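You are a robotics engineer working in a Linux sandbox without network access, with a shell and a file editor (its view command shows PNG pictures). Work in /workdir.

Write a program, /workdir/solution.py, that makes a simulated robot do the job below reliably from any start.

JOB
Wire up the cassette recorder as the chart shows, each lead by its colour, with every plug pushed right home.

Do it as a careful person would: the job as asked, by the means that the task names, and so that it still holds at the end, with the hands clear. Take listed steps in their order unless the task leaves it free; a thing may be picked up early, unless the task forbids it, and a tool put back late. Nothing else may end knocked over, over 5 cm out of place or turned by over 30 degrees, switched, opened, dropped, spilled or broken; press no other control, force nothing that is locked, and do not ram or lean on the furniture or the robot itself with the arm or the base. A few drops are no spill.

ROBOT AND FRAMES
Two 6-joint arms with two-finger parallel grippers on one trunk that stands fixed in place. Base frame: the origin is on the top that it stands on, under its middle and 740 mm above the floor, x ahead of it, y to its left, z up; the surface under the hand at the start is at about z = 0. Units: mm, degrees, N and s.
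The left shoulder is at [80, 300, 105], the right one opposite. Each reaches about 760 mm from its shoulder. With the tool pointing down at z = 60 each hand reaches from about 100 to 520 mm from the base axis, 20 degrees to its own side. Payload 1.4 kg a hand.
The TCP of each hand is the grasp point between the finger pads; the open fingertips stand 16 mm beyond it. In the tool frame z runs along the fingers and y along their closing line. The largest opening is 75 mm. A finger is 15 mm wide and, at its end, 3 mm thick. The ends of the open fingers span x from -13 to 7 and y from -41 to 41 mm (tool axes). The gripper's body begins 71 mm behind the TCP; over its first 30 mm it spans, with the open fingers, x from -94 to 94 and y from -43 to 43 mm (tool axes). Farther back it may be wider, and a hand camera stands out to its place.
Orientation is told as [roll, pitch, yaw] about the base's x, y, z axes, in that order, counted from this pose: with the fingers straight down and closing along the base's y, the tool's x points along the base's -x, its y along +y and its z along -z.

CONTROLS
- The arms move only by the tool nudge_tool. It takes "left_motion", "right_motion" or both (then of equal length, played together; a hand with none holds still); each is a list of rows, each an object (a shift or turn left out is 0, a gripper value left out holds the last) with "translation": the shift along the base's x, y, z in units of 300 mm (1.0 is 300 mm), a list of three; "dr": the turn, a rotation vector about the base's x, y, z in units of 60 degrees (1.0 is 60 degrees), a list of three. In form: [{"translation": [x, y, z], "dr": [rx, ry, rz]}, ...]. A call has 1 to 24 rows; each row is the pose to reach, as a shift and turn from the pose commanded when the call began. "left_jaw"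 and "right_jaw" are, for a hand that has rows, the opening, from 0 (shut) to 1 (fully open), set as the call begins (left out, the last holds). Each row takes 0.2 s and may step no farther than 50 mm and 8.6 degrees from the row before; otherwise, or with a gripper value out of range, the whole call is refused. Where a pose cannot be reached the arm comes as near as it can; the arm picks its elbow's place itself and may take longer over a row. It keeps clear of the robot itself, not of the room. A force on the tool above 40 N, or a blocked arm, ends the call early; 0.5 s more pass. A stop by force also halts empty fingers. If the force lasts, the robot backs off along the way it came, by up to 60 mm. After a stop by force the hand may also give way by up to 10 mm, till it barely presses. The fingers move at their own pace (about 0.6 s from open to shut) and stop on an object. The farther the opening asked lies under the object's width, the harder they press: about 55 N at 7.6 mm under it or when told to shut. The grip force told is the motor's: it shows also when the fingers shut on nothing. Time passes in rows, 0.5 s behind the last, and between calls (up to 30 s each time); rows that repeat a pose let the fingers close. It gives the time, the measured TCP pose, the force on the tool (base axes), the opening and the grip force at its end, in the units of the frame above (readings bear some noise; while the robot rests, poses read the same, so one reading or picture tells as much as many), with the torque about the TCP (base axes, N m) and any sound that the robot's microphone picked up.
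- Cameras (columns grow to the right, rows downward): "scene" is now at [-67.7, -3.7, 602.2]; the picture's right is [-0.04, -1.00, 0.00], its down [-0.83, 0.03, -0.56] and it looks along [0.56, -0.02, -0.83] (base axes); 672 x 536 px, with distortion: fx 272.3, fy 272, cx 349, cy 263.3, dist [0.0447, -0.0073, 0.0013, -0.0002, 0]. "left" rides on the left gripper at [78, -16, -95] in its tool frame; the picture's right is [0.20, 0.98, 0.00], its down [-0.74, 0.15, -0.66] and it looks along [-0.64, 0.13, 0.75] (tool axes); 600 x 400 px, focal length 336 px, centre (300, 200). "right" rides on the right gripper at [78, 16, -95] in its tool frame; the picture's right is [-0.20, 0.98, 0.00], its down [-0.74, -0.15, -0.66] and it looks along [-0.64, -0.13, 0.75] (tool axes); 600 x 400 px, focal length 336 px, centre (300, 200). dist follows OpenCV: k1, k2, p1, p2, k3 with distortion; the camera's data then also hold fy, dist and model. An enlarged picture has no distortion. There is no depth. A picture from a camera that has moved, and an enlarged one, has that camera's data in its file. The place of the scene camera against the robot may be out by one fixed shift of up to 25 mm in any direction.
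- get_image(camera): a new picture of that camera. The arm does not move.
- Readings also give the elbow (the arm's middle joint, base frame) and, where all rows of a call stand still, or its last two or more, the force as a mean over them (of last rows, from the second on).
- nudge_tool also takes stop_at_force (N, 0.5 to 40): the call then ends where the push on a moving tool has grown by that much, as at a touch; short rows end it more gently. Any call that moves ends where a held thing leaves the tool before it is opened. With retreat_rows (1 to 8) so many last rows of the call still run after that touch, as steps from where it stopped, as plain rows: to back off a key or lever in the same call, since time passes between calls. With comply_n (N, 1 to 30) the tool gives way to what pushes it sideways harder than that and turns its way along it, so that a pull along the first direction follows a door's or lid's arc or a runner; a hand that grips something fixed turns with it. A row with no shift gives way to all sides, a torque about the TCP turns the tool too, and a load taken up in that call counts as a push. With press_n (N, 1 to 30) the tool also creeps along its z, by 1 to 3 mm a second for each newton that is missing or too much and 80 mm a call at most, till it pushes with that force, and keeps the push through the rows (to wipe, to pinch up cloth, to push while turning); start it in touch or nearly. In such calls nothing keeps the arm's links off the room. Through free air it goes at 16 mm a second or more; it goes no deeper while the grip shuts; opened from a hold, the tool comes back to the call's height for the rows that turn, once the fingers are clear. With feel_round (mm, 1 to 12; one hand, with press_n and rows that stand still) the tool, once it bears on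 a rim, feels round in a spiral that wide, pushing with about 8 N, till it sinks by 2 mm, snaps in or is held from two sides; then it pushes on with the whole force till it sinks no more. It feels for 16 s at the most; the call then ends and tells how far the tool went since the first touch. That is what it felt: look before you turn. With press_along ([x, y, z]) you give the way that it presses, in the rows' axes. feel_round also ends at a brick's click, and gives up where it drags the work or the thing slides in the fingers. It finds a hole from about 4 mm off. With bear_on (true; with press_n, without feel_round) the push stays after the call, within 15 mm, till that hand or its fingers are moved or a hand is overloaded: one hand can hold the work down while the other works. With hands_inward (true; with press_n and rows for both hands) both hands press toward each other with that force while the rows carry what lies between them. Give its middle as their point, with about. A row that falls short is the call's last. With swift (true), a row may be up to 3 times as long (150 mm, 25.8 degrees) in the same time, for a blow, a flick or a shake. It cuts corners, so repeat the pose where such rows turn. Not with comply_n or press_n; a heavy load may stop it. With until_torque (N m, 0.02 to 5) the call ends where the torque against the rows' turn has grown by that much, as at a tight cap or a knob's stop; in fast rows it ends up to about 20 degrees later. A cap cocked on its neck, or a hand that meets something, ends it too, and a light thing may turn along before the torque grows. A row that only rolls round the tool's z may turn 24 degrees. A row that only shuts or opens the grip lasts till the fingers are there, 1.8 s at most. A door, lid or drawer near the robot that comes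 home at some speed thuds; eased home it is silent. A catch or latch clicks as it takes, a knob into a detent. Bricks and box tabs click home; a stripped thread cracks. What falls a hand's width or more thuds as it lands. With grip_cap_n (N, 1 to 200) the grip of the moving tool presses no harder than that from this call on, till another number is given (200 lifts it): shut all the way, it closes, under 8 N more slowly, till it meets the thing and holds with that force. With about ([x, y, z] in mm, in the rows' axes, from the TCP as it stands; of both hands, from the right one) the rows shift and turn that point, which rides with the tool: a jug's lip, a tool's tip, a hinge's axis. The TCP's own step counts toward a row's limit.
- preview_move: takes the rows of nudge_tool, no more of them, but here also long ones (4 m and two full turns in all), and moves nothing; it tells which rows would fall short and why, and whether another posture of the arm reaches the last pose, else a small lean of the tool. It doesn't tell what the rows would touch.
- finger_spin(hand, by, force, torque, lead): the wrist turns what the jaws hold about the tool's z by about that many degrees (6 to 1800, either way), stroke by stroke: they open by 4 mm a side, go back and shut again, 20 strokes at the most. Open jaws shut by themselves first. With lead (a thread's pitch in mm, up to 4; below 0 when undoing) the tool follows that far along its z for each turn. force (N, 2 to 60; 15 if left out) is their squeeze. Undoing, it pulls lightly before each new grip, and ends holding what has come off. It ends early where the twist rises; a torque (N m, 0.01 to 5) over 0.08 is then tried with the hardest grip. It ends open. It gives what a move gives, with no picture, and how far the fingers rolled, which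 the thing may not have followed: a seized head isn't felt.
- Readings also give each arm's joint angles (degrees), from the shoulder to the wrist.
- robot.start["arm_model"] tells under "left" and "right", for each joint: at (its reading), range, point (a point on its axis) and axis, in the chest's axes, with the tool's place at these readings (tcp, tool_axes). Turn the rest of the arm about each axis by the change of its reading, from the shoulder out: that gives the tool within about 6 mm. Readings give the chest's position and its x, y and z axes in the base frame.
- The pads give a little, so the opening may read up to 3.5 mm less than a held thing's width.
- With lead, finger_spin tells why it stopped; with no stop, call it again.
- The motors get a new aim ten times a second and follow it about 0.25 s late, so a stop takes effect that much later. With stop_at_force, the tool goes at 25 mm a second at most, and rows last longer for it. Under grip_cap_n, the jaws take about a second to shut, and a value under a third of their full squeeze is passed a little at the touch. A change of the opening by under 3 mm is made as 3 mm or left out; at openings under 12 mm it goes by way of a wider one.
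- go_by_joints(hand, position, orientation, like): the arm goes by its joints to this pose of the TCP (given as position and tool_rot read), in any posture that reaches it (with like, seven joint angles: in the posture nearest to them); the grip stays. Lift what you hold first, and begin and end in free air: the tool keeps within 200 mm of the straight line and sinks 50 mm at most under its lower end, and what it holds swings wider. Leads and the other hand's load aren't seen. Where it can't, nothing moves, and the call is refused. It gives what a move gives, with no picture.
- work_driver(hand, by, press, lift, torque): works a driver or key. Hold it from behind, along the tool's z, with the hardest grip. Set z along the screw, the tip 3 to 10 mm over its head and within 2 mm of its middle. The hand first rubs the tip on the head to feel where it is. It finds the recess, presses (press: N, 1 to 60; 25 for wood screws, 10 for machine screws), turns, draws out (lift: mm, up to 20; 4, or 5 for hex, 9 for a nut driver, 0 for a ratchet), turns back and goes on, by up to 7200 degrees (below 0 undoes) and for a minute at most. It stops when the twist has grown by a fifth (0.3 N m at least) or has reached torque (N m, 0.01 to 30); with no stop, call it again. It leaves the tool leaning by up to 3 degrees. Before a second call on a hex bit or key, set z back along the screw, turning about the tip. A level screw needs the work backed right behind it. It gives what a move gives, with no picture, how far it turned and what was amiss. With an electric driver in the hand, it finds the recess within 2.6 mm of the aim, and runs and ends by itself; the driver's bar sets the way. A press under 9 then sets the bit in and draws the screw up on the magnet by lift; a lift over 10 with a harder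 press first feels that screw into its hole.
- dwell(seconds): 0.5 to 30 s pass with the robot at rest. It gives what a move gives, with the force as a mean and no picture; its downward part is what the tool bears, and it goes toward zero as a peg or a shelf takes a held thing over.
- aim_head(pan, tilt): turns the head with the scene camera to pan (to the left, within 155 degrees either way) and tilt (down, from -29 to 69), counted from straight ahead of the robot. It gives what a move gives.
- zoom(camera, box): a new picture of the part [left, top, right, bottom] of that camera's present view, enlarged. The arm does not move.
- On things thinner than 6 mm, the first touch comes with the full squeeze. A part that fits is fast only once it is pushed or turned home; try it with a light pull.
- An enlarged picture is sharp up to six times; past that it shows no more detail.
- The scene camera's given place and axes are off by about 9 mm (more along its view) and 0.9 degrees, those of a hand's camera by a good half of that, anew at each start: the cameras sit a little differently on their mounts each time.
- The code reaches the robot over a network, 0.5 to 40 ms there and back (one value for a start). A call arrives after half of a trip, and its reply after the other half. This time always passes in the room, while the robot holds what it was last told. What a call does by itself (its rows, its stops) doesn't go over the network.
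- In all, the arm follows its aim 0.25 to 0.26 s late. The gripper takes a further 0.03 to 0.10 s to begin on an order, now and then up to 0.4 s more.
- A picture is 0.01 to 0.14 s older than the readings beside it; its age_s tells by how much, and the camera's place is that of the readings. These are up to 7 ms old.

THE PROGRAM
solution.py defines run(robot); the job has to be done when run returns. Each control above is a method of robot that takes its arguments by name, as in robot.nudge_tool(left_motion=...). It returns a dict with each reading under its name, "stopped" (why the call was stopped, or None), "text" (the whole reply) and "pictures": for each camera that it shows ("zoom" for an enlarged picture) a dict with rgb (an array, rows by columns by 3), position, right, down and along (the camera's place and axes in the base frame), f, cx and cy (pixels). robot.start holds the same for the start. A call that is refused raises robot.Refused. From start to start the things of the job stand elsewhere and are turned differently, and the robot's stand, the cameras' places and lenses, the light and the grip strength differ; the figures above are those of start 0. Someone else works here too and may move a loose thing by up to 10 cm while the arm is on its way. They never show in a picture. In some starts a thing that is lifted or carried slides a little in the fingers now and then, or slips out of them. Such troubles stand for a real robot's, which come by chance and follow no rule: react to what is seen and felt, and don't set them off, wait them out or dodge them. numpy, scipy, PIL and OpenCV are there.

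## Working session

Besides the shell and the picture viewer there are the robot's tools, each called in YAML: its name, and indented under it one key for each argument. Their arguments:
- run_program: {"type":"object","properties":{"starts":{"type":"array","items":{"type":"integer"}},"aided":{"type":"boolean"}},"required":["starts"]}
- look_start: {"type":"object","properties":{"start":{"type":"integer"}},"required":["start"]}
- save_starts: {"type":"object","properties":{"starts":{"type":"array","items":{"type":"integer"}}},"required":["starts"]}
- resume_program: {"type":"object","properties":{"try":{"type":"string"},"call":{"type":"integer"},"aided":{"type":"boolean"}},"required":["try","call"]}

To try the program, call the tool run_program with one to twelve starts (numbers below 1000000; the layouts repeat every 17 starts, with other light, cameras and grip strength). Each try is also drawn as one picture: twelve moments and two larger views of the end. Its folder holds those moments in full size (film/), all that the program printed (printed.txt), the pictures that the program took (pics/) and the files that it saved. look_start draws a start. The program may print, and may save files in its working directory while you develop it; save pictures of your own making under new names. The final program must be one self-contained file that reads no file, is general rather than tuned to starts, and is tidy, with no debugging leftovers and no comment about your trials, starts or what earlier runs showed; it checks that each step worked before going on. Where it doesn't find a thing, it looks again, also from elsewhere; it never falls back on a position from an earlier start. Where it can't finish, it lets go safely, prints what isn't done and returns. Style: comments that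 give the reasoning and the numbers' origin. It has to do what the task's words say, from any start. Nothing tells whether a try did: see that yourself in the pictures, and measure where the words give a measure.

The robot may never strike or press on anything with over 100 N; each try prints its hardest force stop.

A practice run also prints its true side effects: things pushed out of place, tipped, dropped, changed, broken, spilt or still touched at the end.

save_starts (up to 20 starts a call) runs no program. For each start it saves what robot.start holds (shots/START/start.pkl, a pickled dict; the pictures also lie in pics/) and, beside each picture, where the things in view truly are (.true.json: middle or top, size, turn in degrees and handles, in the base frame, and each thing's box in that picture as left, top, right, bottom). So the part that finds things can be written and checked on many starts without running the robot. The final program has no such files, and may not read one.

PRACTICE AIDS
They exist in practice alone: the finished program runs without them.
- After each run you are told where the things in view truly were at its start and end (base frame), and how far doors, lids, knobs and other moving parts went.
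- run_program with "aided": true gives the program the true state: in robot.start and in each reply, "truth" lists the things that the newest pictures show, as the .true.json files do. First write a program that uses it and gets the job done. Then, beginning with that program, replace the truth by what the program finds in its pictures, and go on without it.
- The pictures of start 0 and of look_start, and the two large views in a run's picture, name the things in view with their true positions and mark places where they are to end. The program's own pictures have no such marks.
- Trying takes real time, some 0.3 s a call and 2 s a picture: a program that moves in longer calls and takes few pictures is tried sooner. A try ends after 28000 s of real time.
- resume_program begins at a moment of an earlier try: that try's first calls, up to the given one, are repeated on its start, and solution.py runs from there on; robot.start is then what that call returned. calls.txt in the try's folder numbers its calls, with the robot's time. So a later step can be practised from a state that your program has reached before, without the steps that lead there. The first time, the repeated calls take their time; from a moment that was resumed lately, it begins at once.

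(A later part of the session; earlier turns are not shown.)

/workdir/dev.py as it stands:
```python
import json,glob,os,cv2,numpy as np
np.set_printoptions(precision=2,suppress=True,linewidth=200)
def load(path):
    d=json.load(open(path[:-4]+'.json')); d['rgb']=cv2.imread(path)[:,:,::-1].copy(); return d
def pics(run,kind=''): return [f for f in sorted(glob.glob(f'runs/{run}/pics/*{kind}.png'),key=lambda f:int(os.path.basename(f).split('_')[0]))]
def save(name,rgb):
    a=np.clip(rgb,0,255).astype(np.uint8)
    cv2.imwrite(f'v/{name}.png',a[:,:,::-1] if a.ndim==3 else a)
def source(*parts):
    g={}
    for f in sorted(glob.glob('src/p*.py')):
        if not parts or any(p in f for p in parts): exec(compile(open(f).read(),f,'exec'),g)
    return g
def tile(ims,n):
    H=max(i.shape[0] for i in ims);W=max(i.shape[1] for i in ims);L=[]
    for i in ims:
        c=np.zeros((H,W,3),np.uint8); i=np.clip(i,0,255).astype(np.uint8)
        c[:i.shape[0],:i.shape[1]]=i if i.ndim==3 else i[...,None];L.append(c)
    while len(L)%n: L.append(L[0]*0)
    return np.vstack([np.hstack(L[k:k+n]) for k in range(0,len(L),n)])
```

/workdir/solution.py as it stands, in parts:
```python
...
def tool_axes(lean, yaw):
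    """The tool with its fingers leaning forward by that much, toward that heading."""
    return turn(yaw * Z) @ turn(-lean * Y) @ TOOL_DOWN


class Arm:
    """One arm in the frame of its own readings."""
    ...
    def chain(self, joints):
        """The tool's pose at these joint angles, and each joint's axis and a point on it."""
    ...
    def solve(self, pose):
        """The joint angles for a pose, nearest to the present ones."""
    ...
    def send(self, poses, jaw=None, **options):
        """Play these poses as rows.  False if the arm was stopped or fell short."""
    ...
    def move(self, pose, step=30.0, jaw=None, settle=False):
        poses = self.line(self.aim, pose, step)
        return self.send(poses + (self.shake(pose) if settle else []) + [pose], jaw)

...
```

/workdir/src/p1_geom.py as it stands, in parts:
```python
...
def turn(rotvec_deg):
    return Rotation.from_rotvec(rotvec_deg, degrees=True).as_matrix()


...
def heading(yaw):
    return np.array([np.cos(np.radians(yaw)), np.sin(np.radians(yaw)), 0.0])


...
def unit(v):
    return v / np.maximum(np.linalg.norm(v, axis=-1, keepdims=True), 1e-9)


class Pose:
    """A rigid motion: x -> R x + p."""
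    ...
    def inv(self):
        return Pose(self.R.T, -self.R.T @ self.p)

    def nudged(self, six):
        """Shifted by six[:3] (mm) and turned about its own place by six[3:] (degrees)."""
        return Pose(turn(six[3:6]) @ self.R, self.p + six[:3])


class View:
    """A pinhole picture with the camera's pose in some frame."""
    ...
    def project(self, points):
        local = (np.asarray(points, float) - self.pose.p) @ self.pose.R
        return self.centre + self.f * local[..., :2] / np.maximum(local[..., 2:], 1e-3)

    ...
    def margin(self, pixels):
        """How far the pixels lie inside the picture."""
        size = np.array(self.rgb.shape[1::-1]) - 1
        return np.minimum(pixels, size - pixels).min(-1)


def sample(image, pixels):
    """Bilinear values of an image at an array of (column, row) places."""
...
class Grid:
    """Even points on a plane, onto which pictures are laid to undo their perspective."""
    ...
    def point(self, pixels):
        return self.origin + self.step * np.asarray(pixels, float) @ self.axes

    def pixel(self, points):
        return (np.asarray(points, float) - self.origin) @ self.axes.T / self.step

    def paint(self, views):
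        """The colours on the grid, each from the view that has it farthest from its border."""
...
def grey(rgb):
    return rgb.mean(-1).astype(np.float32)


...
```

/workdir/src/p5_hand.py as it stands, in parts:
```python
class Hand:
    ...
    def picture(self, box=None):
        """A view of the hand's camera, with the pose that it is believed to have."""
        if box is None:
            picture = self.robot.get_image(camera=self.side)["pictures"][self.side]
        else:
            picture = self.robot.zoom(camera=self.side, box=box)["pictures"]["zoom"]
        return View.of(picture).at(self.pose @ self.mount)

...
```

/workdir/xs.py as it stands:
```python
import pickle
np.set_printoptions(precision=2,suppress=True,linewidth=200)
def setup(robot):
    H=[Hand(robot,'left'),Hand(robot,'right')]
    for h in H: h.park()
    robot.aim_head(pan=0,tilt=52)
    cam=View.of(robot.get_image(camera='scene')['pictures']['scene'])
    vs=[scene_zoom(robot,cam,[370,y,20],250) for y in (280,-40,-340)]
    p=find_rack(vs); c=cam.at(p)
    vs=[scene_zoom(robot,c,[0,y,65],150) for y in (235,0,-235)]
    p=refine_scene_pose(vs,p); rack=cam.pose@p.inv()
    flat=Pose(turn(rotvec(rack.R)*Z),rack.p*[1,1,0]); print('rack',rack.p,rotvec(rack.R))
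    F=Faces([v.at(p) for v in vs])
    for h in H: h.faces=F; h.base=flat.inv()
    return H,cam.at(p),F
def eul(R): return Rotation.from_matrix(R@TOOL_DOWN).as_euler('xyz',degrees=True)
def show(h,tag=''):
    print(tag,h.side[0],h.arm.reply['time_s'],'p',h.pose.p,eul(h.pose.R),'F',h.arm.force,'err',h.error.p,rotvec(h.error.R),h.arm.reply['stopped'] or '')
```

View /workdir/v/a.png

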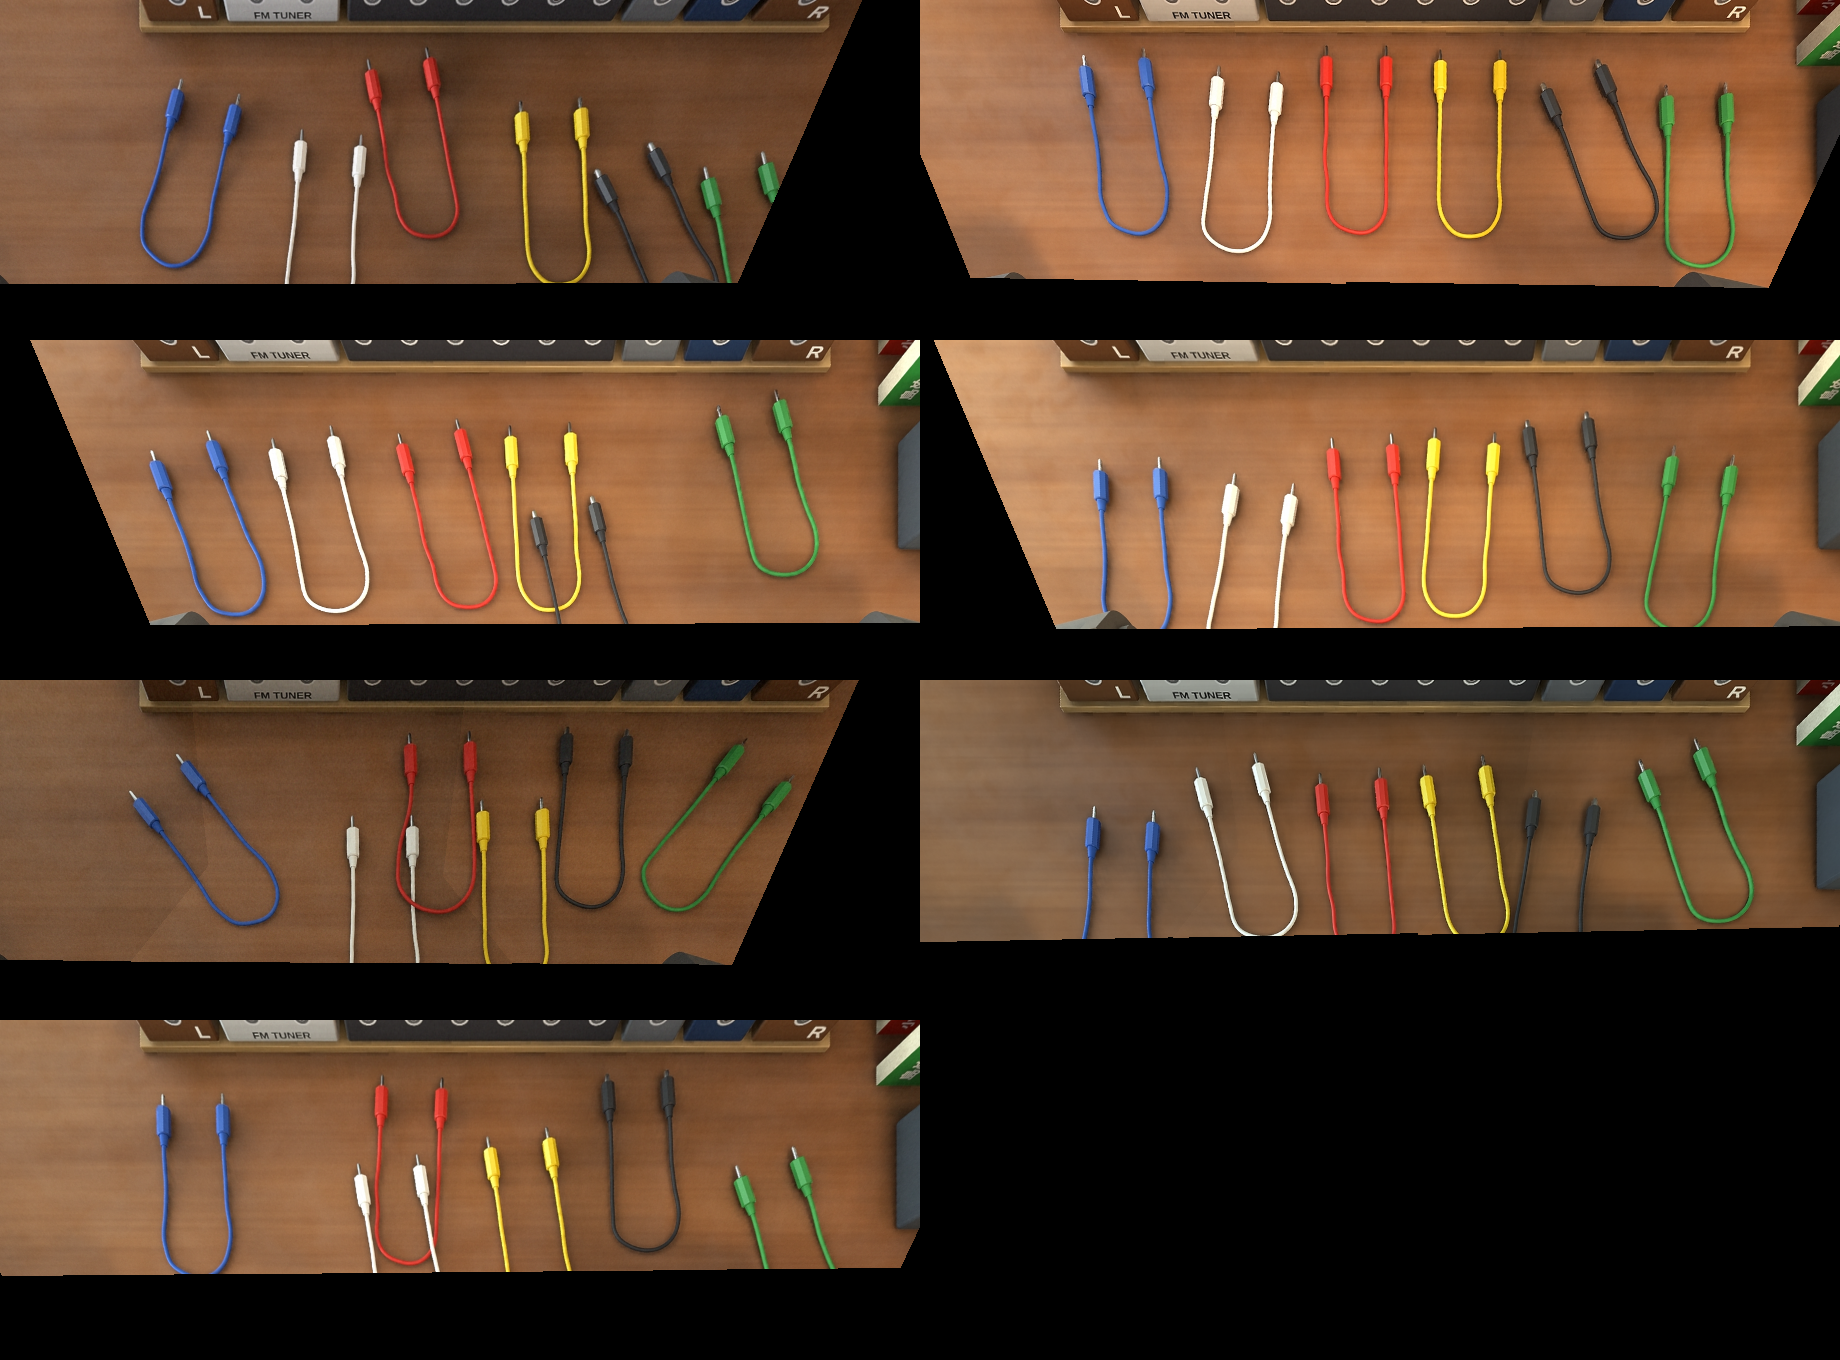

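```bash
cd /workdir && cat > t.py <<'EOF'
from dev import *
import pickle
g=source('p1','p2','p4'); globals().update(g)
D=pickle.load(open('v/survey.pkl','rb'))
for run,L in D.items():
    vs=[View(a.astype(np.float32),f,c,Pose(R,p)) for a,f,c,R,p in L]
    G=Grid([-15,400,8],-Y,-X,(800,220),1.0); im,seen=G.paint(vs[:3])
    t=np.median(im[seen],0); lg=np.log(im+12)-np.log(t+12)
    ch=lg-lg.mean(-1,keepdims=True)
    m=(np.linalg.norm(ch,axis=-1)>0.22)&seen
    m=cv2.morphologyEx(m.astype(np.uint8),cv2.MORPH_ERODE,cv2.getStructuringElement(2,(9,9)))
    lab,n=ndimage.label(m); out=[]
    for k in range(1,n+1):
        s=lab==k
        if 30<s.sum()<300: out.append((ndimage.center_of_mass(s)[1],np.median(lg[s],0),np.median(im[s],0)))
    out.sort(key=lambda o:o[0]); print(run,t)
    print('  ',' '.join(f"[{o[1][0]-o[1][1]:.2f} {o[1][2]-o[1][1]:.2f} {o[1].mean():.2f}]" for o in out[::2]))
EOF
time python3 t.py
```

```text
009_start11 [107.5   71.15  46.86]
   [-0.78 0.91 0.16] [-0.35 0.32 1.05] [0.75 0.22 0.08] [-0.21 -0.89 0.51] [-0.40 0.39 0.31] [-0.90 -0.07 0.39]
009_start15 [165.17 105.03  65.26]
   [-0.79 0.91 0.09] [-0.41 0.38 0.81] [0.86 0.17 -0.11] [-0.21 -1.08 0.18] [-0.39 0.39 -0.31] [-1.03 -0.27 -0.16]
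009_start2 [159.67 106.33  69.48]
   [-0.77 0.89 0.06] [-0.37 0.35 0.81] [0.63 0.24 0.10] [-0.35 -0.55 0.49] [-0.36 -0.52 0.51] [-1.00 -0.20 0.08]
009_start3 [170.   112.02  69.96]
   [-0.74 0.89 -0.01] [-0.38 0.37 0.76] [0.52 0.26 0.12] [-0.38 -0.58 0.44] [-0.35 0.32 -0.36] [-1.03 -0.27 -0.09]
009_start7 [109.61  73.17  45.49]
   [-0.66 0.83 0.27] [-0.34 0.31 0.93] [-0.35 0.32 0.88] [-0.19 -0.88 0.43] [-0.33 0.35 -0.56] [-1.05 -0.31 -0.07]
012_start0 [113.98  80.25  51.95]
   [-0.75 0.92 0.05] [-0.35 0.32 0.96] [0.73 0.22 0.06] [-0.19 -1.00 0.43] [-0.36 0.33 -0.35] [-0.86 -0.04 0.39]
012_start10 [134.72  89.11  56.71]
   [-0.78 0.91 0.06] [-0.37 0.38 0.97] [-0.37 0.38 0.97] [-0.27 -0.66 0.55] [-0.38 0.37 -0.41] [-0.91 -0.06 0.35]
real	0m1.233s
user	0m1.277s
sys	0m0.155s
```

```bash
cd /workdir && cat > src/p3_plugs.py <<'EOF'
# ---------------------------------------------------------------- the plugs
# Plug frame: the origin in the middle of the body's front, x along the pin.

PIN, BODY, RADIUS = 14.0, 26.0, 6.5  # lengths of pin and body, and half the body's width
# Each eight-sided part as (x, half width) from its front to its back: pin, body, strain relief.
PARTS = [[(PIN, 1.2), (0, 1.9)], [(0, RADIUS), (-BODY, RADIUS)], [(-BODY, 4.5), (-BODY - 12, 3.1)]]
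# log(red / green) and log(blue / green), as measured on the leads; black and white share "grey".
TINTS = {"table": (0.36, -0.35), "grey": (0, 0), "blue": (-0.41, 0.55), "red": (1.05, -0.13),
         "yellow": (0.08, -1.05), "green": (-0.6, -0.5)}


def likeness(rgb, colour):
    """From 0 to 1, how much each pixel looks like that colour rather than another or the table."""
    level = np.log(rgb + 12)
    tint = level[..., [0, 2]] - level[..., 1:2]
    gaps = {name: np.linalg.norm(tint - np.float32(value), axis=-1) for name, value in TINTS.items()}
    own = gaps.pop(colour if colour in TINTS else "grey")
    like = np.clip(0.5 + (np.min(list(gaps.values()), 0) - own) / 0.4, 0, 1)
    if colour not in TINTS:
        bright = np.clip((grey(rgb) - 100) / 50, 0, 1)
        like *= bright if colour == "white" else 1 - bright
    return like.astype(np.float32)


def plug_edges(eye):
    """Points on the edges that are seen from that place in the plug frame: the points, the edges'
    directions, and each one's kind (the part's number on an outline, -1 on a crease)."""
    angles = np.radians(22.5 + 45 * np.arange(8))
    ring = np.column_stack([0 * angles, np.cos(angles), np.sin(angles)]) / np.cos(angles[0])
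    solids, found = [], []
    for number, ((x0, r0), (x1, r1)) in enumerate(PARTS):
        front, back = x0 * X + r0 * ring, x1 * X + r1 * ring
        normals = unit(np.cross(back - front, np.roll(front, -1, 0) - front))
        normals = np.vstack([normals, X, -X])
        levels = (normals * np.vstack([front, front[0], back[0]])).sum(1)
        seen = normals @ eye > levels
        solids.append((normals, levels))
        for k in range(8):
            edges = [(front[k], back[k], k - 1 if k else 7, k), (back[k], back[(k + 1) % 8], k, 9),
                     (front[k], front[(k + 1) % 8], k, 8)]
            for start, end, a, b in edges:
                if seen[a] or seen[b]:
                    across = np.linalg.norm(np.cross(end - start, unit(start - eye)))
                    count = int(np.ceil(across / 2))
                    for share in (np.arange(count) + 0.5) / count:
                        found.append([*start + share * (end - start), *unit(end - start),
                                      -1 if seen[a] and seen[b] else number, number])
    found = np.array(found)
    clear = np.ones(len(found), bool)
    for number, (normals, levels) in enumerate(solids):
        rays = found[:, None, :3] + np.arange(0.3, 50, 1.0)[:, None] * unit(eye - found[:, None, :3])
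        clear &= (found[:, 7] == number) | ~(rays @ normals.T < levels).all(-1).any(-1)
    return found[clear, :3], found[clear, 3:6], found[clear, 6]


class PlugFit:
    """Scores poses of a plug of one colour by how its edges lie on those of a picture."""

    def __init__(self, view, colour, guess, hidden=None):
        self.view = view
        self.points, self.along, self.kind = plug_edges(guess.inv()(view.pose.p))
        if hidden is not None:
            keep = ~hidden(guess(self.points))
            self.points, self.along, self.kind = self.points[keep], self.along[keep], self.kind[keep]
        self.scale = view.f / np.linalg.norm(guess.p - view.pose.p)  # pixels for a millimetre
        self.colour = colour
        self.blur(0.3)

    def blur(self, mm):
        """Judge edges over this width: wide to search, narrow to measure."""
        self.gap = max(mm * self.scale, 1.0)
        smooth = cv2.GaussianBlur(self.view.rgb, (0, 0), 0.6 * self.gap)
        self.image = np.dstack([np.log(smooth + 20), likeness(smooth, self.colour)])

    def score(self, pose, shifts=np.zeros((1, 3))):
        points = pose(self.points)
        pixels = self.view.project(points)
        normal = unit(self.view.project(points + self.along @ pose.R.T) - pixels)[:, ::-1] * [1, -1]
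        axis = self.view.project(pose(self.points * X * 0.8 - 2 * X))
        normal *= self.gap * np.sign(((pixels - axis) * normal).sum(1))[:, None]
        pixels = self.view.project(points + shifts[:, None])
        outer, inner = sample(self.image, pixels + normal), sample(self.image, pixels - normal)
        step = np.linalg.norm((outer - inner)[..., :3], axis=-1)
        outline = np.tanh(step / 0.6) * (0.3 + 0.7 * inner[..., 3]) + 0.5 * (inner - outer)[..., 3]
        crease = 0.4 * np.tanh(step / 0.25) * np.minimum(inner, outer)[..., 3]
        pin = 0.6 * np.tanh(step / 0.6)
        return np.where(self.kind < 0, crease, np.where(self.kind == 0, pin, outline)).mean(-1)

    def polish(self, pose, moves, prior=None):
        """The best pose nearby and its score.  Each move is a first step (shift and turn) to try."""
        moves = np.array(moves, float)

        def cost(amounts):
            moved = pose.nudged(amounts @ moves)
            return -self.score(moved)[0] + (prior(moved) if prior else 0)
        simplex = np.vstack([np.zeros(len(moves)), np.eye(len(moves))])
        best = minimize(cost, simplex[0], method="Nelder-Mead",
                        options={"initial_simplex": simplex, "xatol": 0.03, "fatol": 1e-3})
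        pose = pose.nudged(best.x @ moves)
        return pose, self.score(pose)[0]


def lying(x, y, yaw):
    return Pose(turn(yaw * Z), [x, y, RADIUS])


def plug_guesses(like, grid):
    """Rough poses of plugs in a colour's map of the table, with how well each one matches."""
    solid = cv2.blur(like, (9, 9))  # cables, 4 mm thick, stay under a half in this
    spots = np.argwhere((solid == ndimage.maximum_filter(solid, 5)) & (solid > 0.7))[:, ::-1]
    body = [(x, y, 1 / 27) for x in range(-25, 0, 3) for y in (-4.5, 0, 4.5)]
    relief = [(x, y, 0.5 / 9) for x in (-29, -33, -37) for y in (-2, 0, 2)]
    beside = [(x, y, -1 / 22) for x in range(-38, 5, 4) for y in (-9.5, 9.5)]
    ahead = [(x, y, -0.5 / 9) for x in (4, 7, 10) for y in (-4, 0, 4)]
    marks = np.array(body + relief + beside + ahead) + [BODY / 2, 0, 0]
    yaws = np.arange(-180, 180, 7.5)
    turned = np.array([marks * [1, 1, 0] @ turn(yaw * Z).T for yaw in yaws])
    shifts = np.array(list(itertools.product(range(-10, 11, 2), range(-10, 11, 2), [0])))
    guesses, tried = [], []
    for spot in grid.point(spots[np.argsort(-solid[spots[:, 1], spots[:, 0]])]):
        if len(tried) < 30 and all(np.linalg.norm(spot - other) > 9 for other in tried):
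            tried.append(spot)
            scores = sample(like, grid.pixel(spot + shifts[:, None, None] + turned)) @ marks[:, 2]
            shift, yaw = np.unravel_index(scores.argmax(), scores.shape)
            front = spot + shifts[shift] + BODY / 2 * heading(yaws[yaw])
            guesses.append((scores.max(), lying(*front[:2], yaws[yaw])))
    kept = []
    for score, pose in sorted(guesses, key=lambda guess: -guess[0]):
        if score > 0.7 and all(np.linalg.norm(middle(pose) - middle(other)) > 12 for _, other in kept):
            kept.append((score, pose))
    return kept


def middle(plug):
    return plug(-BODY / 2 * X)


def yaw_of(plug):
    return np.degrees(np.arctan2(plug.R[1, 0], plug.R[0, 0]))


def crop(view, point, half_width):
    """The part of a view that shows that much to each side of a point."""
    half = int(view.f * half_width / np.linalg.norm(point - view.pose.p)) + 4
    corner = view.project(point).astype(int) - half
    rgb = sample(view.rgb, corner + np.dstack(np.indices((2 * half,) * 2)[::-1]))
    return View(rgb, view.f, view.centre - corner, view.pose)


def fit_lying(views, colour, guess):
    """A plug's pose on the table from a rough one, and the fit's score."""
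    view = max(views, key=lambda view: view.margin(view.project(middle(guess))))
    fit, pose = PlugFit(crop(view, middle(guess), 45), colour, guess), guess
    for width in (1.5, 0.5):
        fit.blur(width)
        pose, score = fit.polish(pose, [[1, 0, 0, 0, 0, 0], [0, 1, 0, 0, 0, 0], [0, 0, 0, 0, 0, 3]])
    return pose, score


EOF
cat > t.py <<'EOF'
from dev import *
import pickle,time
g=source('p1','p2','p3'); globals().update(g)
D=pickle.load(open('v/survey.pkl','rb')); ims=[]; FITS=[]
def draw(fit,pose,k=3):
    im=cv2.resize(np.clip(fit.view.rgb,0,255).astype(np.uint8),None,fx=k,fy=k,interpolation=cv2.INTER_CUBIC)
    for p,kd in zip(fit.view.project(pose(fit.points)),fit.kind): cv2.circle(im,tuple(((p+.5)*k-.5).round().astype(int)),1,(255,0,255) if kd>=0 else (0,255,255),-1)
    return im
for run,L in D.items():
    vs=[View(a.astype(np.float32),f,c,Pose(R,p)) for a,f,c,R,p in L]
    t0=time.time();G=Grid([-12,480,8],-Y,-X,(920,300),1.0); im,seen=G.paint(vs[:3]); o=[]
    for c in ('blue','white','red','yellow','black','green'):
        for s,gs in plug_guesses(likeness(im,c)*seen,G):
            p,sc=fit_lying(vs[:3],c,gs); o.append(f'{c[:3]} {s:.2f}/{sc:.2f}')
            view = max(vs[:3], key=lambda view: view.margin(view.project(middle(p)))); FITS.append((c,crop(view,middle(p),32),p))
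            if run in('009_start11','009_start7'): ims.append(draw(PlugFit(crop(view,middle(p),32),c,p),p))
    print(run,round(time.time()-t0,1),len(o),*o)
save('a',tile(ims,6))
# fit sizes
def tot(cs):
    s=0
    for c,v,p in FITS[:48]:
        if c in cs:
            f=PlugFit(v,c,p); f.blur(.5); s+=f.polish(p,[[.5,0,0,0,0,0],[0,.3,0,0,0,0]])[1]
    return s
if 0:
  for cs in (('blue','red','green','yellow'),('black',)):
    for b in (24,25,26,27,28):
        g['PARTS'][1][1]=(-b,6.5); g['PARTS'][2][0]=(-b,4.5); print(cs,b,tot(cs))
EOF
time python3 t.py
```

```text
009_start11 1.1 17 blu 1.49/0.40 blu 1.49/0.41 whi 1.50/0.51 whi 1.47/0.55 red 1.50/0.56 red 1.49/0.54 yel 1.48/0.58 yel 1.46/0.57 yel 0.97/0.15 yel 0.94/0.29 yel 0.94/0.20 yel 0.93/0.22 bla 1.37/0.33 bla 1.34/0.34 bla 1.18/0.11 gre 1.50/0.50 gre 1.38/0.50
009_start15 1.1 19 blu 1.48/0.35 blu 1.47/0.32 whi 1.49/0.42 whi 1.46/0.43 red 1.50/0.46 red 1.50/0.46 yel 1.50/0.61 yel 1.50/0.57 bla 1.42/0.23 bla 1.40/0.24 bla 1.32/0.09 bla 1.07/0.11 bla 0.96/0.12 bla 0.82/0.05 gre 1.50/0.37 gre 1.50/0.37 gre 1.20/0.25 gre 1.18/0.22 gre 0.92/0.16
009_start2 1.4 23 blu 1.50/0.39 blu 1.48/0.39 whi 1.47/0.52 whi 1.47/0.53 whi 1.28/0.32 whi 0.72/0.08 red 1.49/0.42 red 1.49/0.45 yel 1.45/0.48 yel 1.43/0.47 bla 1.33/0.30 bla 1.30/0.28 bla 1.05/0.15 bla 1.02/0.09 bla 0.96/0.14 bla 0.91/0.18 bla 0.90/0.08 bla 0.73/0.18 gre 1.50/0.53 gre 1.50/0.50 gre 1.29/0.23 gre 1.11/0.21 gre 0.90/0.18
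009_start3 1.5 24 blu 1.46/0.34 blu 1.43/0.34 whi 1.44/0.43 whi 1.44/0.47 whi 1.26/0.10 whi 1.12/0.30 whi 1.10/0.28 red 1.49/0.40 red 1.47/0.43 yel 1.50/0.50 yel 1.50/0.50 bla 1.42/0.09 bla 1.40/0.27 bla 1.39/0.24 bla 1.05/0.12 bla 0.94/0.15 bla 0.91/0.16 bla 0.76/0.07 bla 0.70/0.10 gre 1.49/0.41 gre 1.49/0.42 gre 1.27/0.24 gre 1.11/0.21 gre 0.90/0.17
009_start7 0.9 13 blu 1.49/0.36 blu 1.49/0.36 whi 1.50/0.43 whi 1.45/0.39 red 1.50/0.45 red 1.50/0.44 yel 1.50/0.57 yel 1.45/0.56 bla 1.41/0.24 bla 1.40/0.24 bla 1.23/0.11 gre 1.49/0.41 gre 1.49/0.41
012_start0 1.6 20 blu 1.50/0.43 blu 1.48/0.44 whi 1.43/0.51 whi 1.38/0.53 whi 1.28/0.28 red 1.49/0.49 red 1.48/0.49 yel 1.49/0.61 yel 1.48/0.60 yel 1.19/0.43 bla 1.39/0.33 bla 1.38/0.36 bla 0.96/0.14 bla 0.90/0.19 bla 0.76/0.18 gre 1.49/0.55 gre 1.49/0.53 gre 1.24/0.25 gre 1.23/0.22 gre 0.89/0.25
012_start10 1.4 21 blu 1.48/0.37 blu 1.48/0.37 whi 1.46/0.52 whi 1.45/0.53 whi 1.30/0.24 whi 1.15/0.24 red 1.50/0.47 red 1.50/0.48 yel 1.48/0.58 yel 1.35/0.54 bla 1.39/0.28 bla 1.37/0.29 bla 1.05/0.15 bla 1.00/0.22 bla 0.96/0.15 bla 0.83/0.17 gre 1.50/0.49 gre 1.49/0.49 gre 1.27/0.20 gre 1.20/0.27 gre 0.94/0.18
real	0m9.587s
user	0m9.604s
sys	0m0.562s
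```

View /workdir/v/a.png

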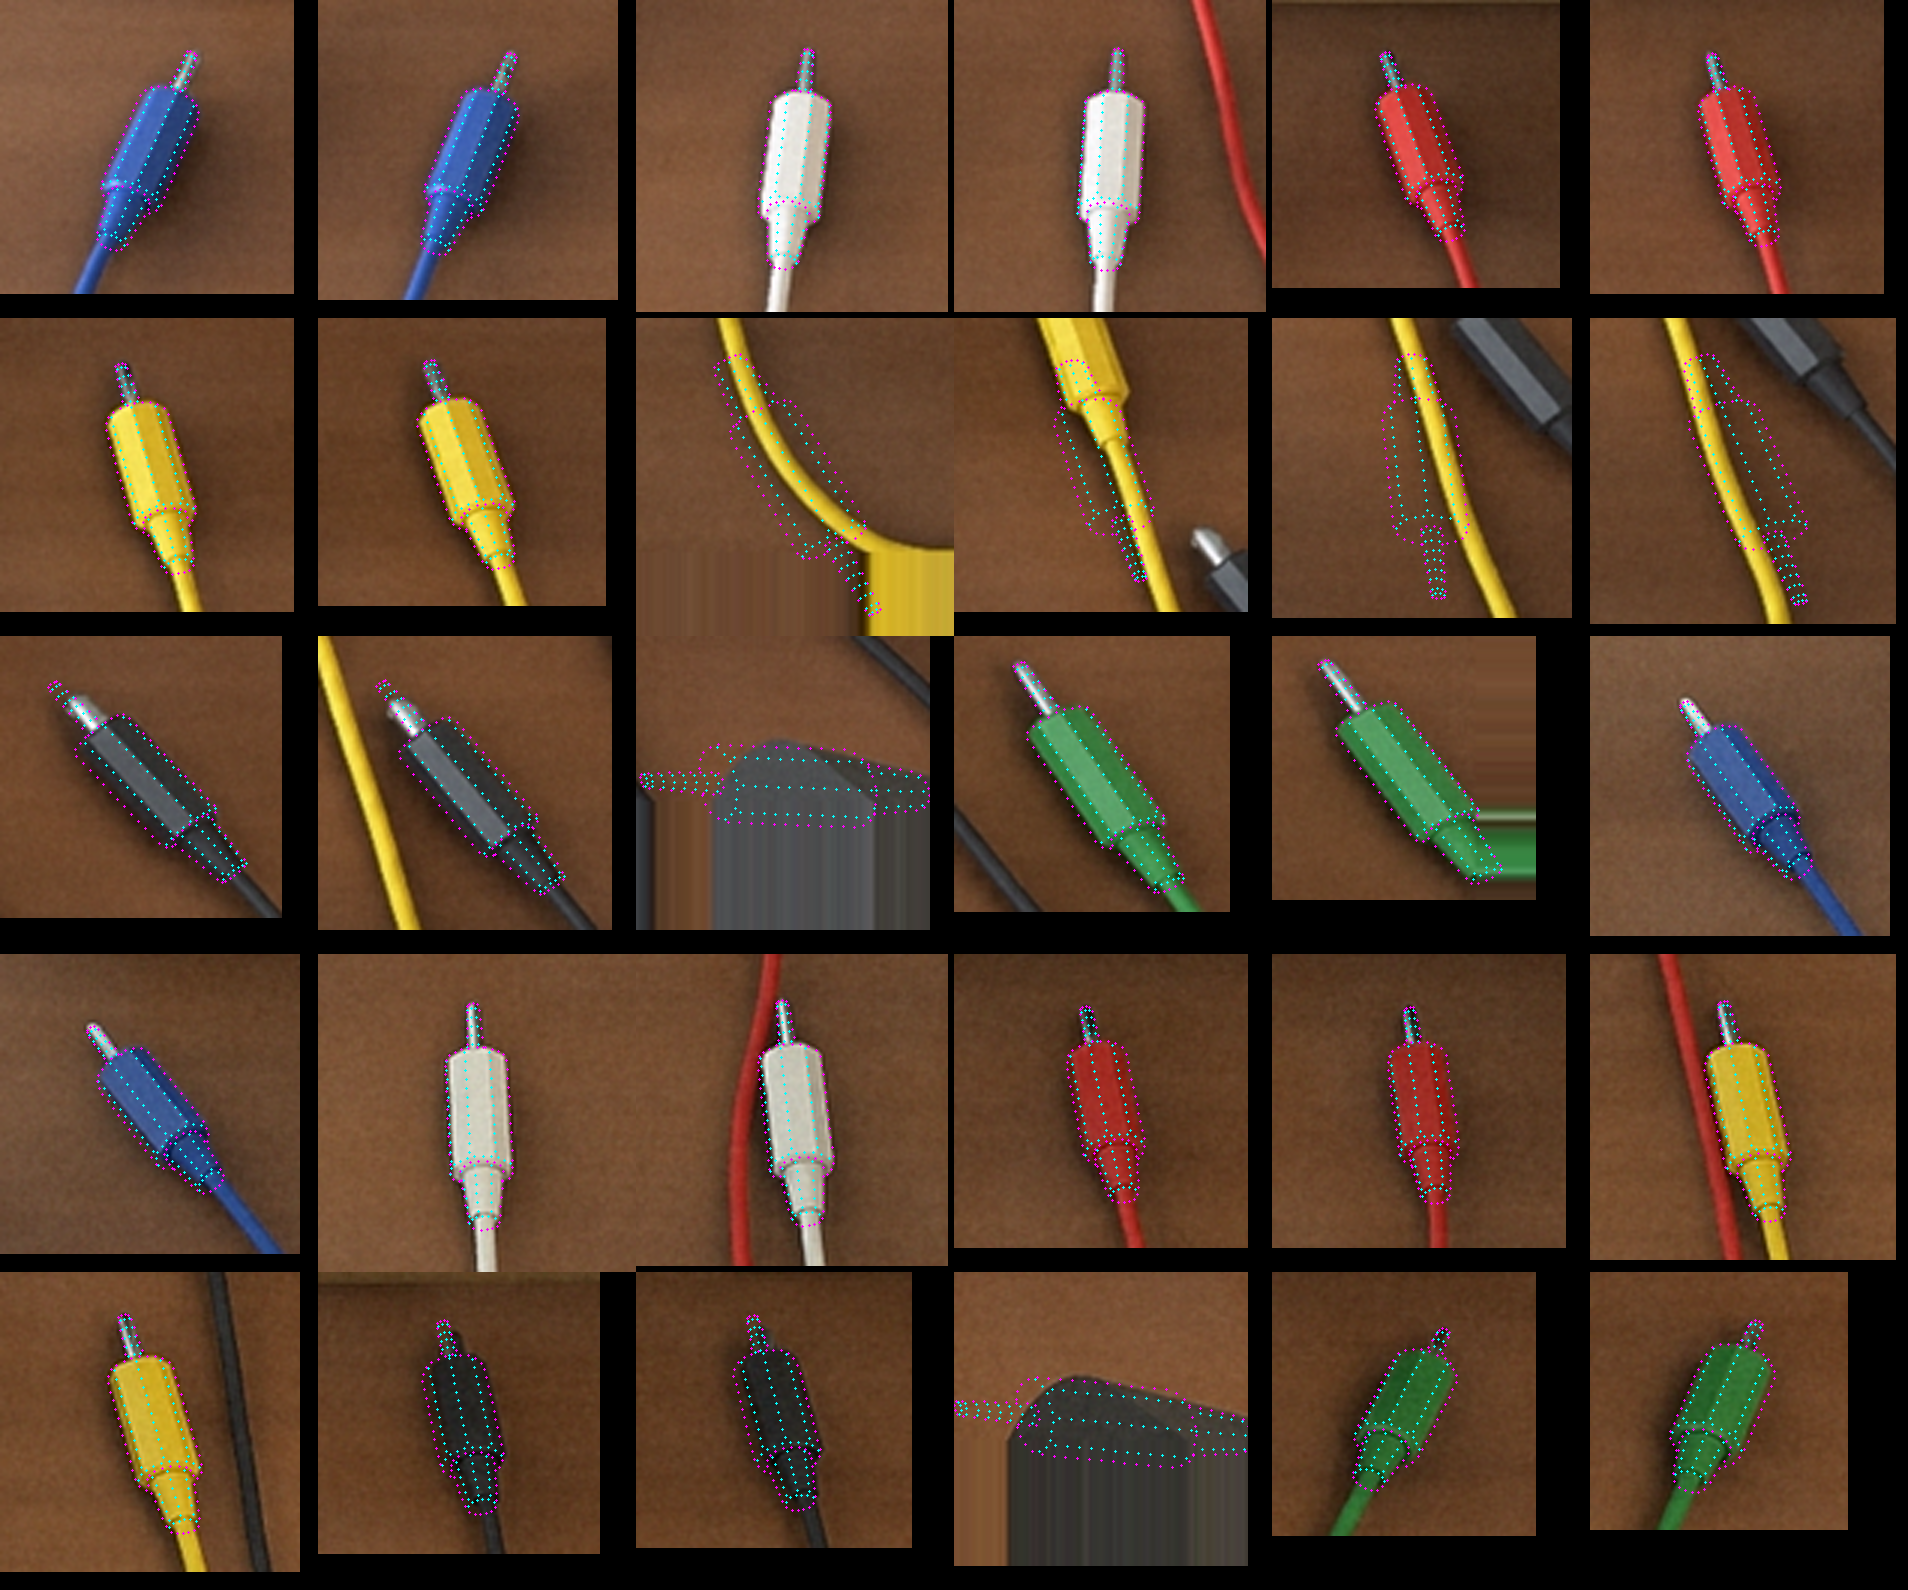

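```bash
cd /workdir && cat > t.py <<'EOF'
from dev import *
import pickle,time
g=source('p1','p2','p3'); globals().update(g)
D=pickle.load(open('v/survey.pkl','rb')); FITS=[]
for run,L in D.items():
    vs=[View(a.astype(np.float32),f,c,Pose(R,p)) for a,f,c,R,p in L]
    G=Grid([-12,480,8],-Y,-X,(920,300),1.0); im,seen=G.paint(vs[:3]); o=[]
    for c in ('blue','white','red','yellow','black','green'):
        for s,gs in plug_guesses(likeness(im,c)*seen,G):
            p,sc=fit_lying(vs[:3],c,gs)
            if s>1.3 and sc>.22 and abs(p.p[1])<420:
                view = max(vs, key=lambda view: (view.margin(view.project(middle(p)))>60)*view.f); FITS.append((c,crop(view,middle(p),36),p))
print(len(FITS))
def setp(m):
    g['PARTS'][:]=[[(m[0],m[1]*.8),(0,m[1])],[(0,m[3]),(-m[2],m[3])],[(-m[2],m[4]),(-m[2]-m[6],m[5])]]
def tot(F,m):
    setp(m); s=0
    for c,v,p in F:
        f=PlugFit(v,c,p); f.blur(.4); 
        f.image[...,3]=0.5
        f.kind=np.where(f.kind>=0,0,-1); keep=f.kind>=0
        f.points,f.along,f.kind=f.points[keep],f.along[keep],f.kind[keep]
        s+=f.polish(p,[[.5,0,0,0,0,0],[0,.3,0,0,0,0]])[1]
    return s/len(F)
for cs in (('blue','red','green'),('black',)):
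    F=[f for f in FITS if f[0] in cs][::3 if len(cs)>1 else 1]
    m=np.array([14,1.8,26,6.5,4.5,3.1,12.]) if len(cs)>1 else np.array([10,2.7,26,6.2,4.5,3.1,12.])
    for it in range(2):
        for j,st in enumerate([.5,.2,.5,.15,.2,.2,.5]):
            e=np.arange(-3,4)*st; c=[tot(F,m+np.eye(7)[j]*k) for k in e]; m[j]+=e[np.argmax(c)]
        print(cs,m,max(c))
EOF
time python3 t.py
```

```text
85
('blue', 'red', 'green') [14.    1.2  26.    6.05  3.9   2.5  12.  ] 0.40116557
('blue', 'red', 'green') [14.    1.2  26.    6.05  4.1   2.3  12.5 ] 0.40367702
('black',) [ 8.5  2.5 26.   5.9  4.1  2.5 10.5] 0.3464132
('black',) [ 8.5  2.5 26.   5.9  3.9  2.3 11.5] 0.34841657
real	0m41.380s
user	0m41.356s
sys	0m0.646s
```

```bash
cd /workdir && cat > e.py <<'EOF'
def run(robot):
    for side in ('left','right'):
        a=Arm(robot,side); s=1 if side=='left' else -1
        P=Pose(tool_axes(45,0),[290,100*s,70])
        a.move(Pose(tool_axes(45,0),[290,100*s,170])); a.move(P,settle=True)
        q=a.solve(P); print(side,'q',q,'droop',q-a.solve(a.read))
        for d in (0.3,0.6,0.9,1.2,1.3,1.4,1.4,0.6,0.2,0,-0.2,-0.4,-1,-2,-2.1,0):
            a.send([a.chain(q+d)[0]]); print(d,a.solve(a.read)-q,'lag',q+d-a.solve(a.read),a.force,a.reply['time_s'])
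        a.move(Pose(tool_axes(45,0),[290,300*s,200]))
EOF
cat src/p* xs.py e.py > solution.py
```

```text
(no output)
```

run_program:
  starts: [0]

```text
start 0: the program ran to its end; ended at 38 s after 38 calls; force stops 0; side effects: none; picture: runs/013_start0/film.png
truly, at the start (base frame, mm): white lead middle [229.0, 98.0, 3.0]; white plug middle [316.0, 151.0, 6.0], turned -76.0 degrees; white plug middle [331.0, 93.0, 6.0], turned -76.0 degrees; red lead middle [215.0, -8.0, 3.0]; red plug middle [310.0, 31.0, 6.0], turned -85.0 degrees; red plug middle [315.0, -28.0, 6.0], turned -85.0 degrees; blue lead middle [177.0, 239.0, 3.0]; blue plug middle [276.0, 262.0, 6.0], turned -94.0 degrees; blue plug middle [272.0, 202.0, 6.0], turned -94.0 degrees; green lead middle [245.0, -361.0, 3.0]; green plug middle [324.0, -298.0, 6.0], turned -69.0 degrees; green plug middle [346.0, -353.0, 6.0], turned -69.0 degrees; yellow lead middle [227.0, -121.0, 3.0]; yellow plug middle [318.0, -75.0, 6.0], turned -81.0 degrees; yellow plug middle [328.0, -134.0, 6.0], turned -81.0 degrees; black lead middle [196.0, -199.0, 3.0]
truly, at the end (base frame, mm): white lead middle [229.0, 98.0, 3.0]; white plug middle [316.0, 151.0, 6.0], turned -76.0 degrees; white plug middle [331.0, 93.0, 6.0], turned -76.0 degrees; red lead middle [215.0, -8.0, 3.0]; red plug middle [310.0, 31.0, 6.0], turned -85.0 degrees; red plug middle [315.0, -28.0, 6.0], turned -85.0 degrees; blue lead middle [177.0, 239.0, 3.0]; blue plug middle [276.0, 262.0, 6.0], turned -94.0 degrees; blue plug middle [272.0, 202.0, 6.0], turned -94.0 degrees; green lead middle [245.0, -361.0, 3.0]; green plug middle [324.0, -298.0, 6.0], turned -69.0 degrees; green plug middle [346.0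, -353.0, 6.0], turned -69.0 degrees; yellow lead middle [227.0, -121.0, 3.0]; yellow plug middle [318.0, -75.0, 6.0], turned -81.0 degrees; yellow plug middle [328.0, -134.0, 6.0], turned -81.0 degrees; black lead middle [196.0, -199.0, 3.0]
0.5  0.36 0.1 ] lag [-0.15 -0.33 -0.39 -0.3  -0.16  0.1 ] [-0.7 -0.1  0.1] 11.8
0 [0.17 0.52 0.45 0.53 0.12 0.19] lag [-0.17 -0.52 -0.45 -0.53 -0.12 -0.19] [-0.1  0.  -0.3] 12.5
-0.2 [ 0.01  0.27  0.34 -0.04  0.05 -0.02] lag [-0.21 -0.47 -0.54 -0.16 -0.25 -0.18] [ 0.  -0.3 -0.2] 13.2
-0.4 [-0.25 -0.08 -0.06 -0.55 -0.14 -0.29] lag [-0.15 -0.32 -0.34  0.15 -0.26 -0.11] [ 0.  -1.5 -1.6] 14.0
-1 [-0.78 -0.4  -0.5  -0.77 -0.4  -0.8 ] lag [-0.22 -0.6  -0.5  -0.23 -0.6  -0.2 ] [-0.5  0.2 -0.7] 14.8
-2 [-1.73 -1.32 -1.79 -1.46 -1.57 -1.62] lag [-0.27 -0.68 -0.21 -0.54 -0.43 -0.38] [ 0.5 -0.6 -0.6] 15.5
-2.1 [-1.86 -1.47 -1.82 -2.03 -1.65 -1.95] lag [-0.24 -0.63 -0.28 -0.07 -0.45 -0.15] [ 0.2  0.  -0.4] 16.2
0 [-0.26 -0.54 -0.23 -0.75 -0.55 -0.36] lag [0.26 0.54 0.23 0.75 0.55 0.36] [ 0.6 -0.9  0.8] 16.9
right q [ 54.32 -10.85 133.53  27.06 125.06  44.56] droop [ 0.15  0.   -0.09 -0.1   0.12  0.07]
0.3 [ 0.11  0.03  0.16  0.15 -0.   -0.01] lag [0.19 0.27 0.14 0.15 0.3  0.31] [0.6 0.6 0.3] 25.2
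0.6 [ 0.16  0.08  0.36  0.57 -0.01  0.05] lag [0.44 0.52 0.24 0.03 0.61 0.55] [1.1 0.3 0.5] 25.9
0.9 [0.78 0.53 0.71 0.72 0.76 0.9 ] lag [ 0.12  0.37  0.19  0.18  0.14 -0.  ] [0.3 0.4 0.3] 26.6
1.2 [1.09 0.63 1.11 0.99 0.98 0.92] lag [0.11 0.57 0.09 0.21 0.22 0.28] [-0.7  0.5  1.3] 27.4
1.3 [1.15 0.7  1.33 1.04 0.98 1.01] lag [ 0.15  0.6  -0.03  0.26  0.32  0.29] [0.1 0.  0.7] 28.2
1.4 [1.42 1.22 1.31 1.33 1.45 1.44] lag [-0.02  0.18  0.09  0.07 -0.05 -0.04] [ 0.   0.1 -0.2] 28.9
1.4 [1.43 1.24 1.29 1.33 1.46 1.46] lag [-0.03  0.16  0.11  0.07 -0.06 -0.06] [ 1.  -0.6  0.3] 29.6
0.6 [0.79 0.74 1.13 0.92 0.77 0.5 ] lag [-0.19 -0.14 -0.53 -0.32 -0.17  0.1 ] [-0.4 -0.3 -0.2] 30.3
0.2 [0.47 0.59 0.41 0.54 0.57 0.36] lag [-0.27 -0.39 -0.21 -0.34 -0.37 -0.16] [-0.1 -0.3  0.3] 31.1
0 [0.31 0.59 0.26 0.45 0.51 0.25] lag [-0.31 -0.59 -0.26 -0.45 -0.51 -0.25] [-0.7 -0.2 -0.2] 31.8
-0.2 [0.02 0.17 0.16 0.16 0.27 0.16] lag [-0.22 -0.37 -0.36 -0.36 -0.47 -0.36] [-0.3 -0.7 -0.4] 32.5
-0.4 [-0.08  0.1  -0.11  0.09  0.07 -0.37] lag [-0.32 -0.5  -0.29 -0.49 -0.47 -0.03] [-0.2  0.8 -0.4] 33.2
-1 [-0.74 -0.65 -0.4  -0.67 -0.58 -0.59] lag [-0.26 -0.35 -0.6  -0.33 -0.42 -0.41] [-0.8  0.  -0.3] 33.9
-2 [-1.78 -1.68 -1.55 -1.67 -1.57 -1.71] lag [-0.22 -0.32 -0.45 -0.33 -0.43 -0.29] [-0.1  0.3  0.1] 34.7
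-2.1 [-1.8  -1.59 -1.84 -1.71 -1.62 -1.73] lag [-0.3  -0.51 -0.26 -0.39 -0.48 -0.37] [0.1 0.6 0.4] 35.4
0 [-0.19 -0.5  -0.19 -0.55 -0.17 -0.15] lag [0.19 0.5  0.19 0.55 0.17 0.15] [0.6 0.2 0.9] 36.1
```

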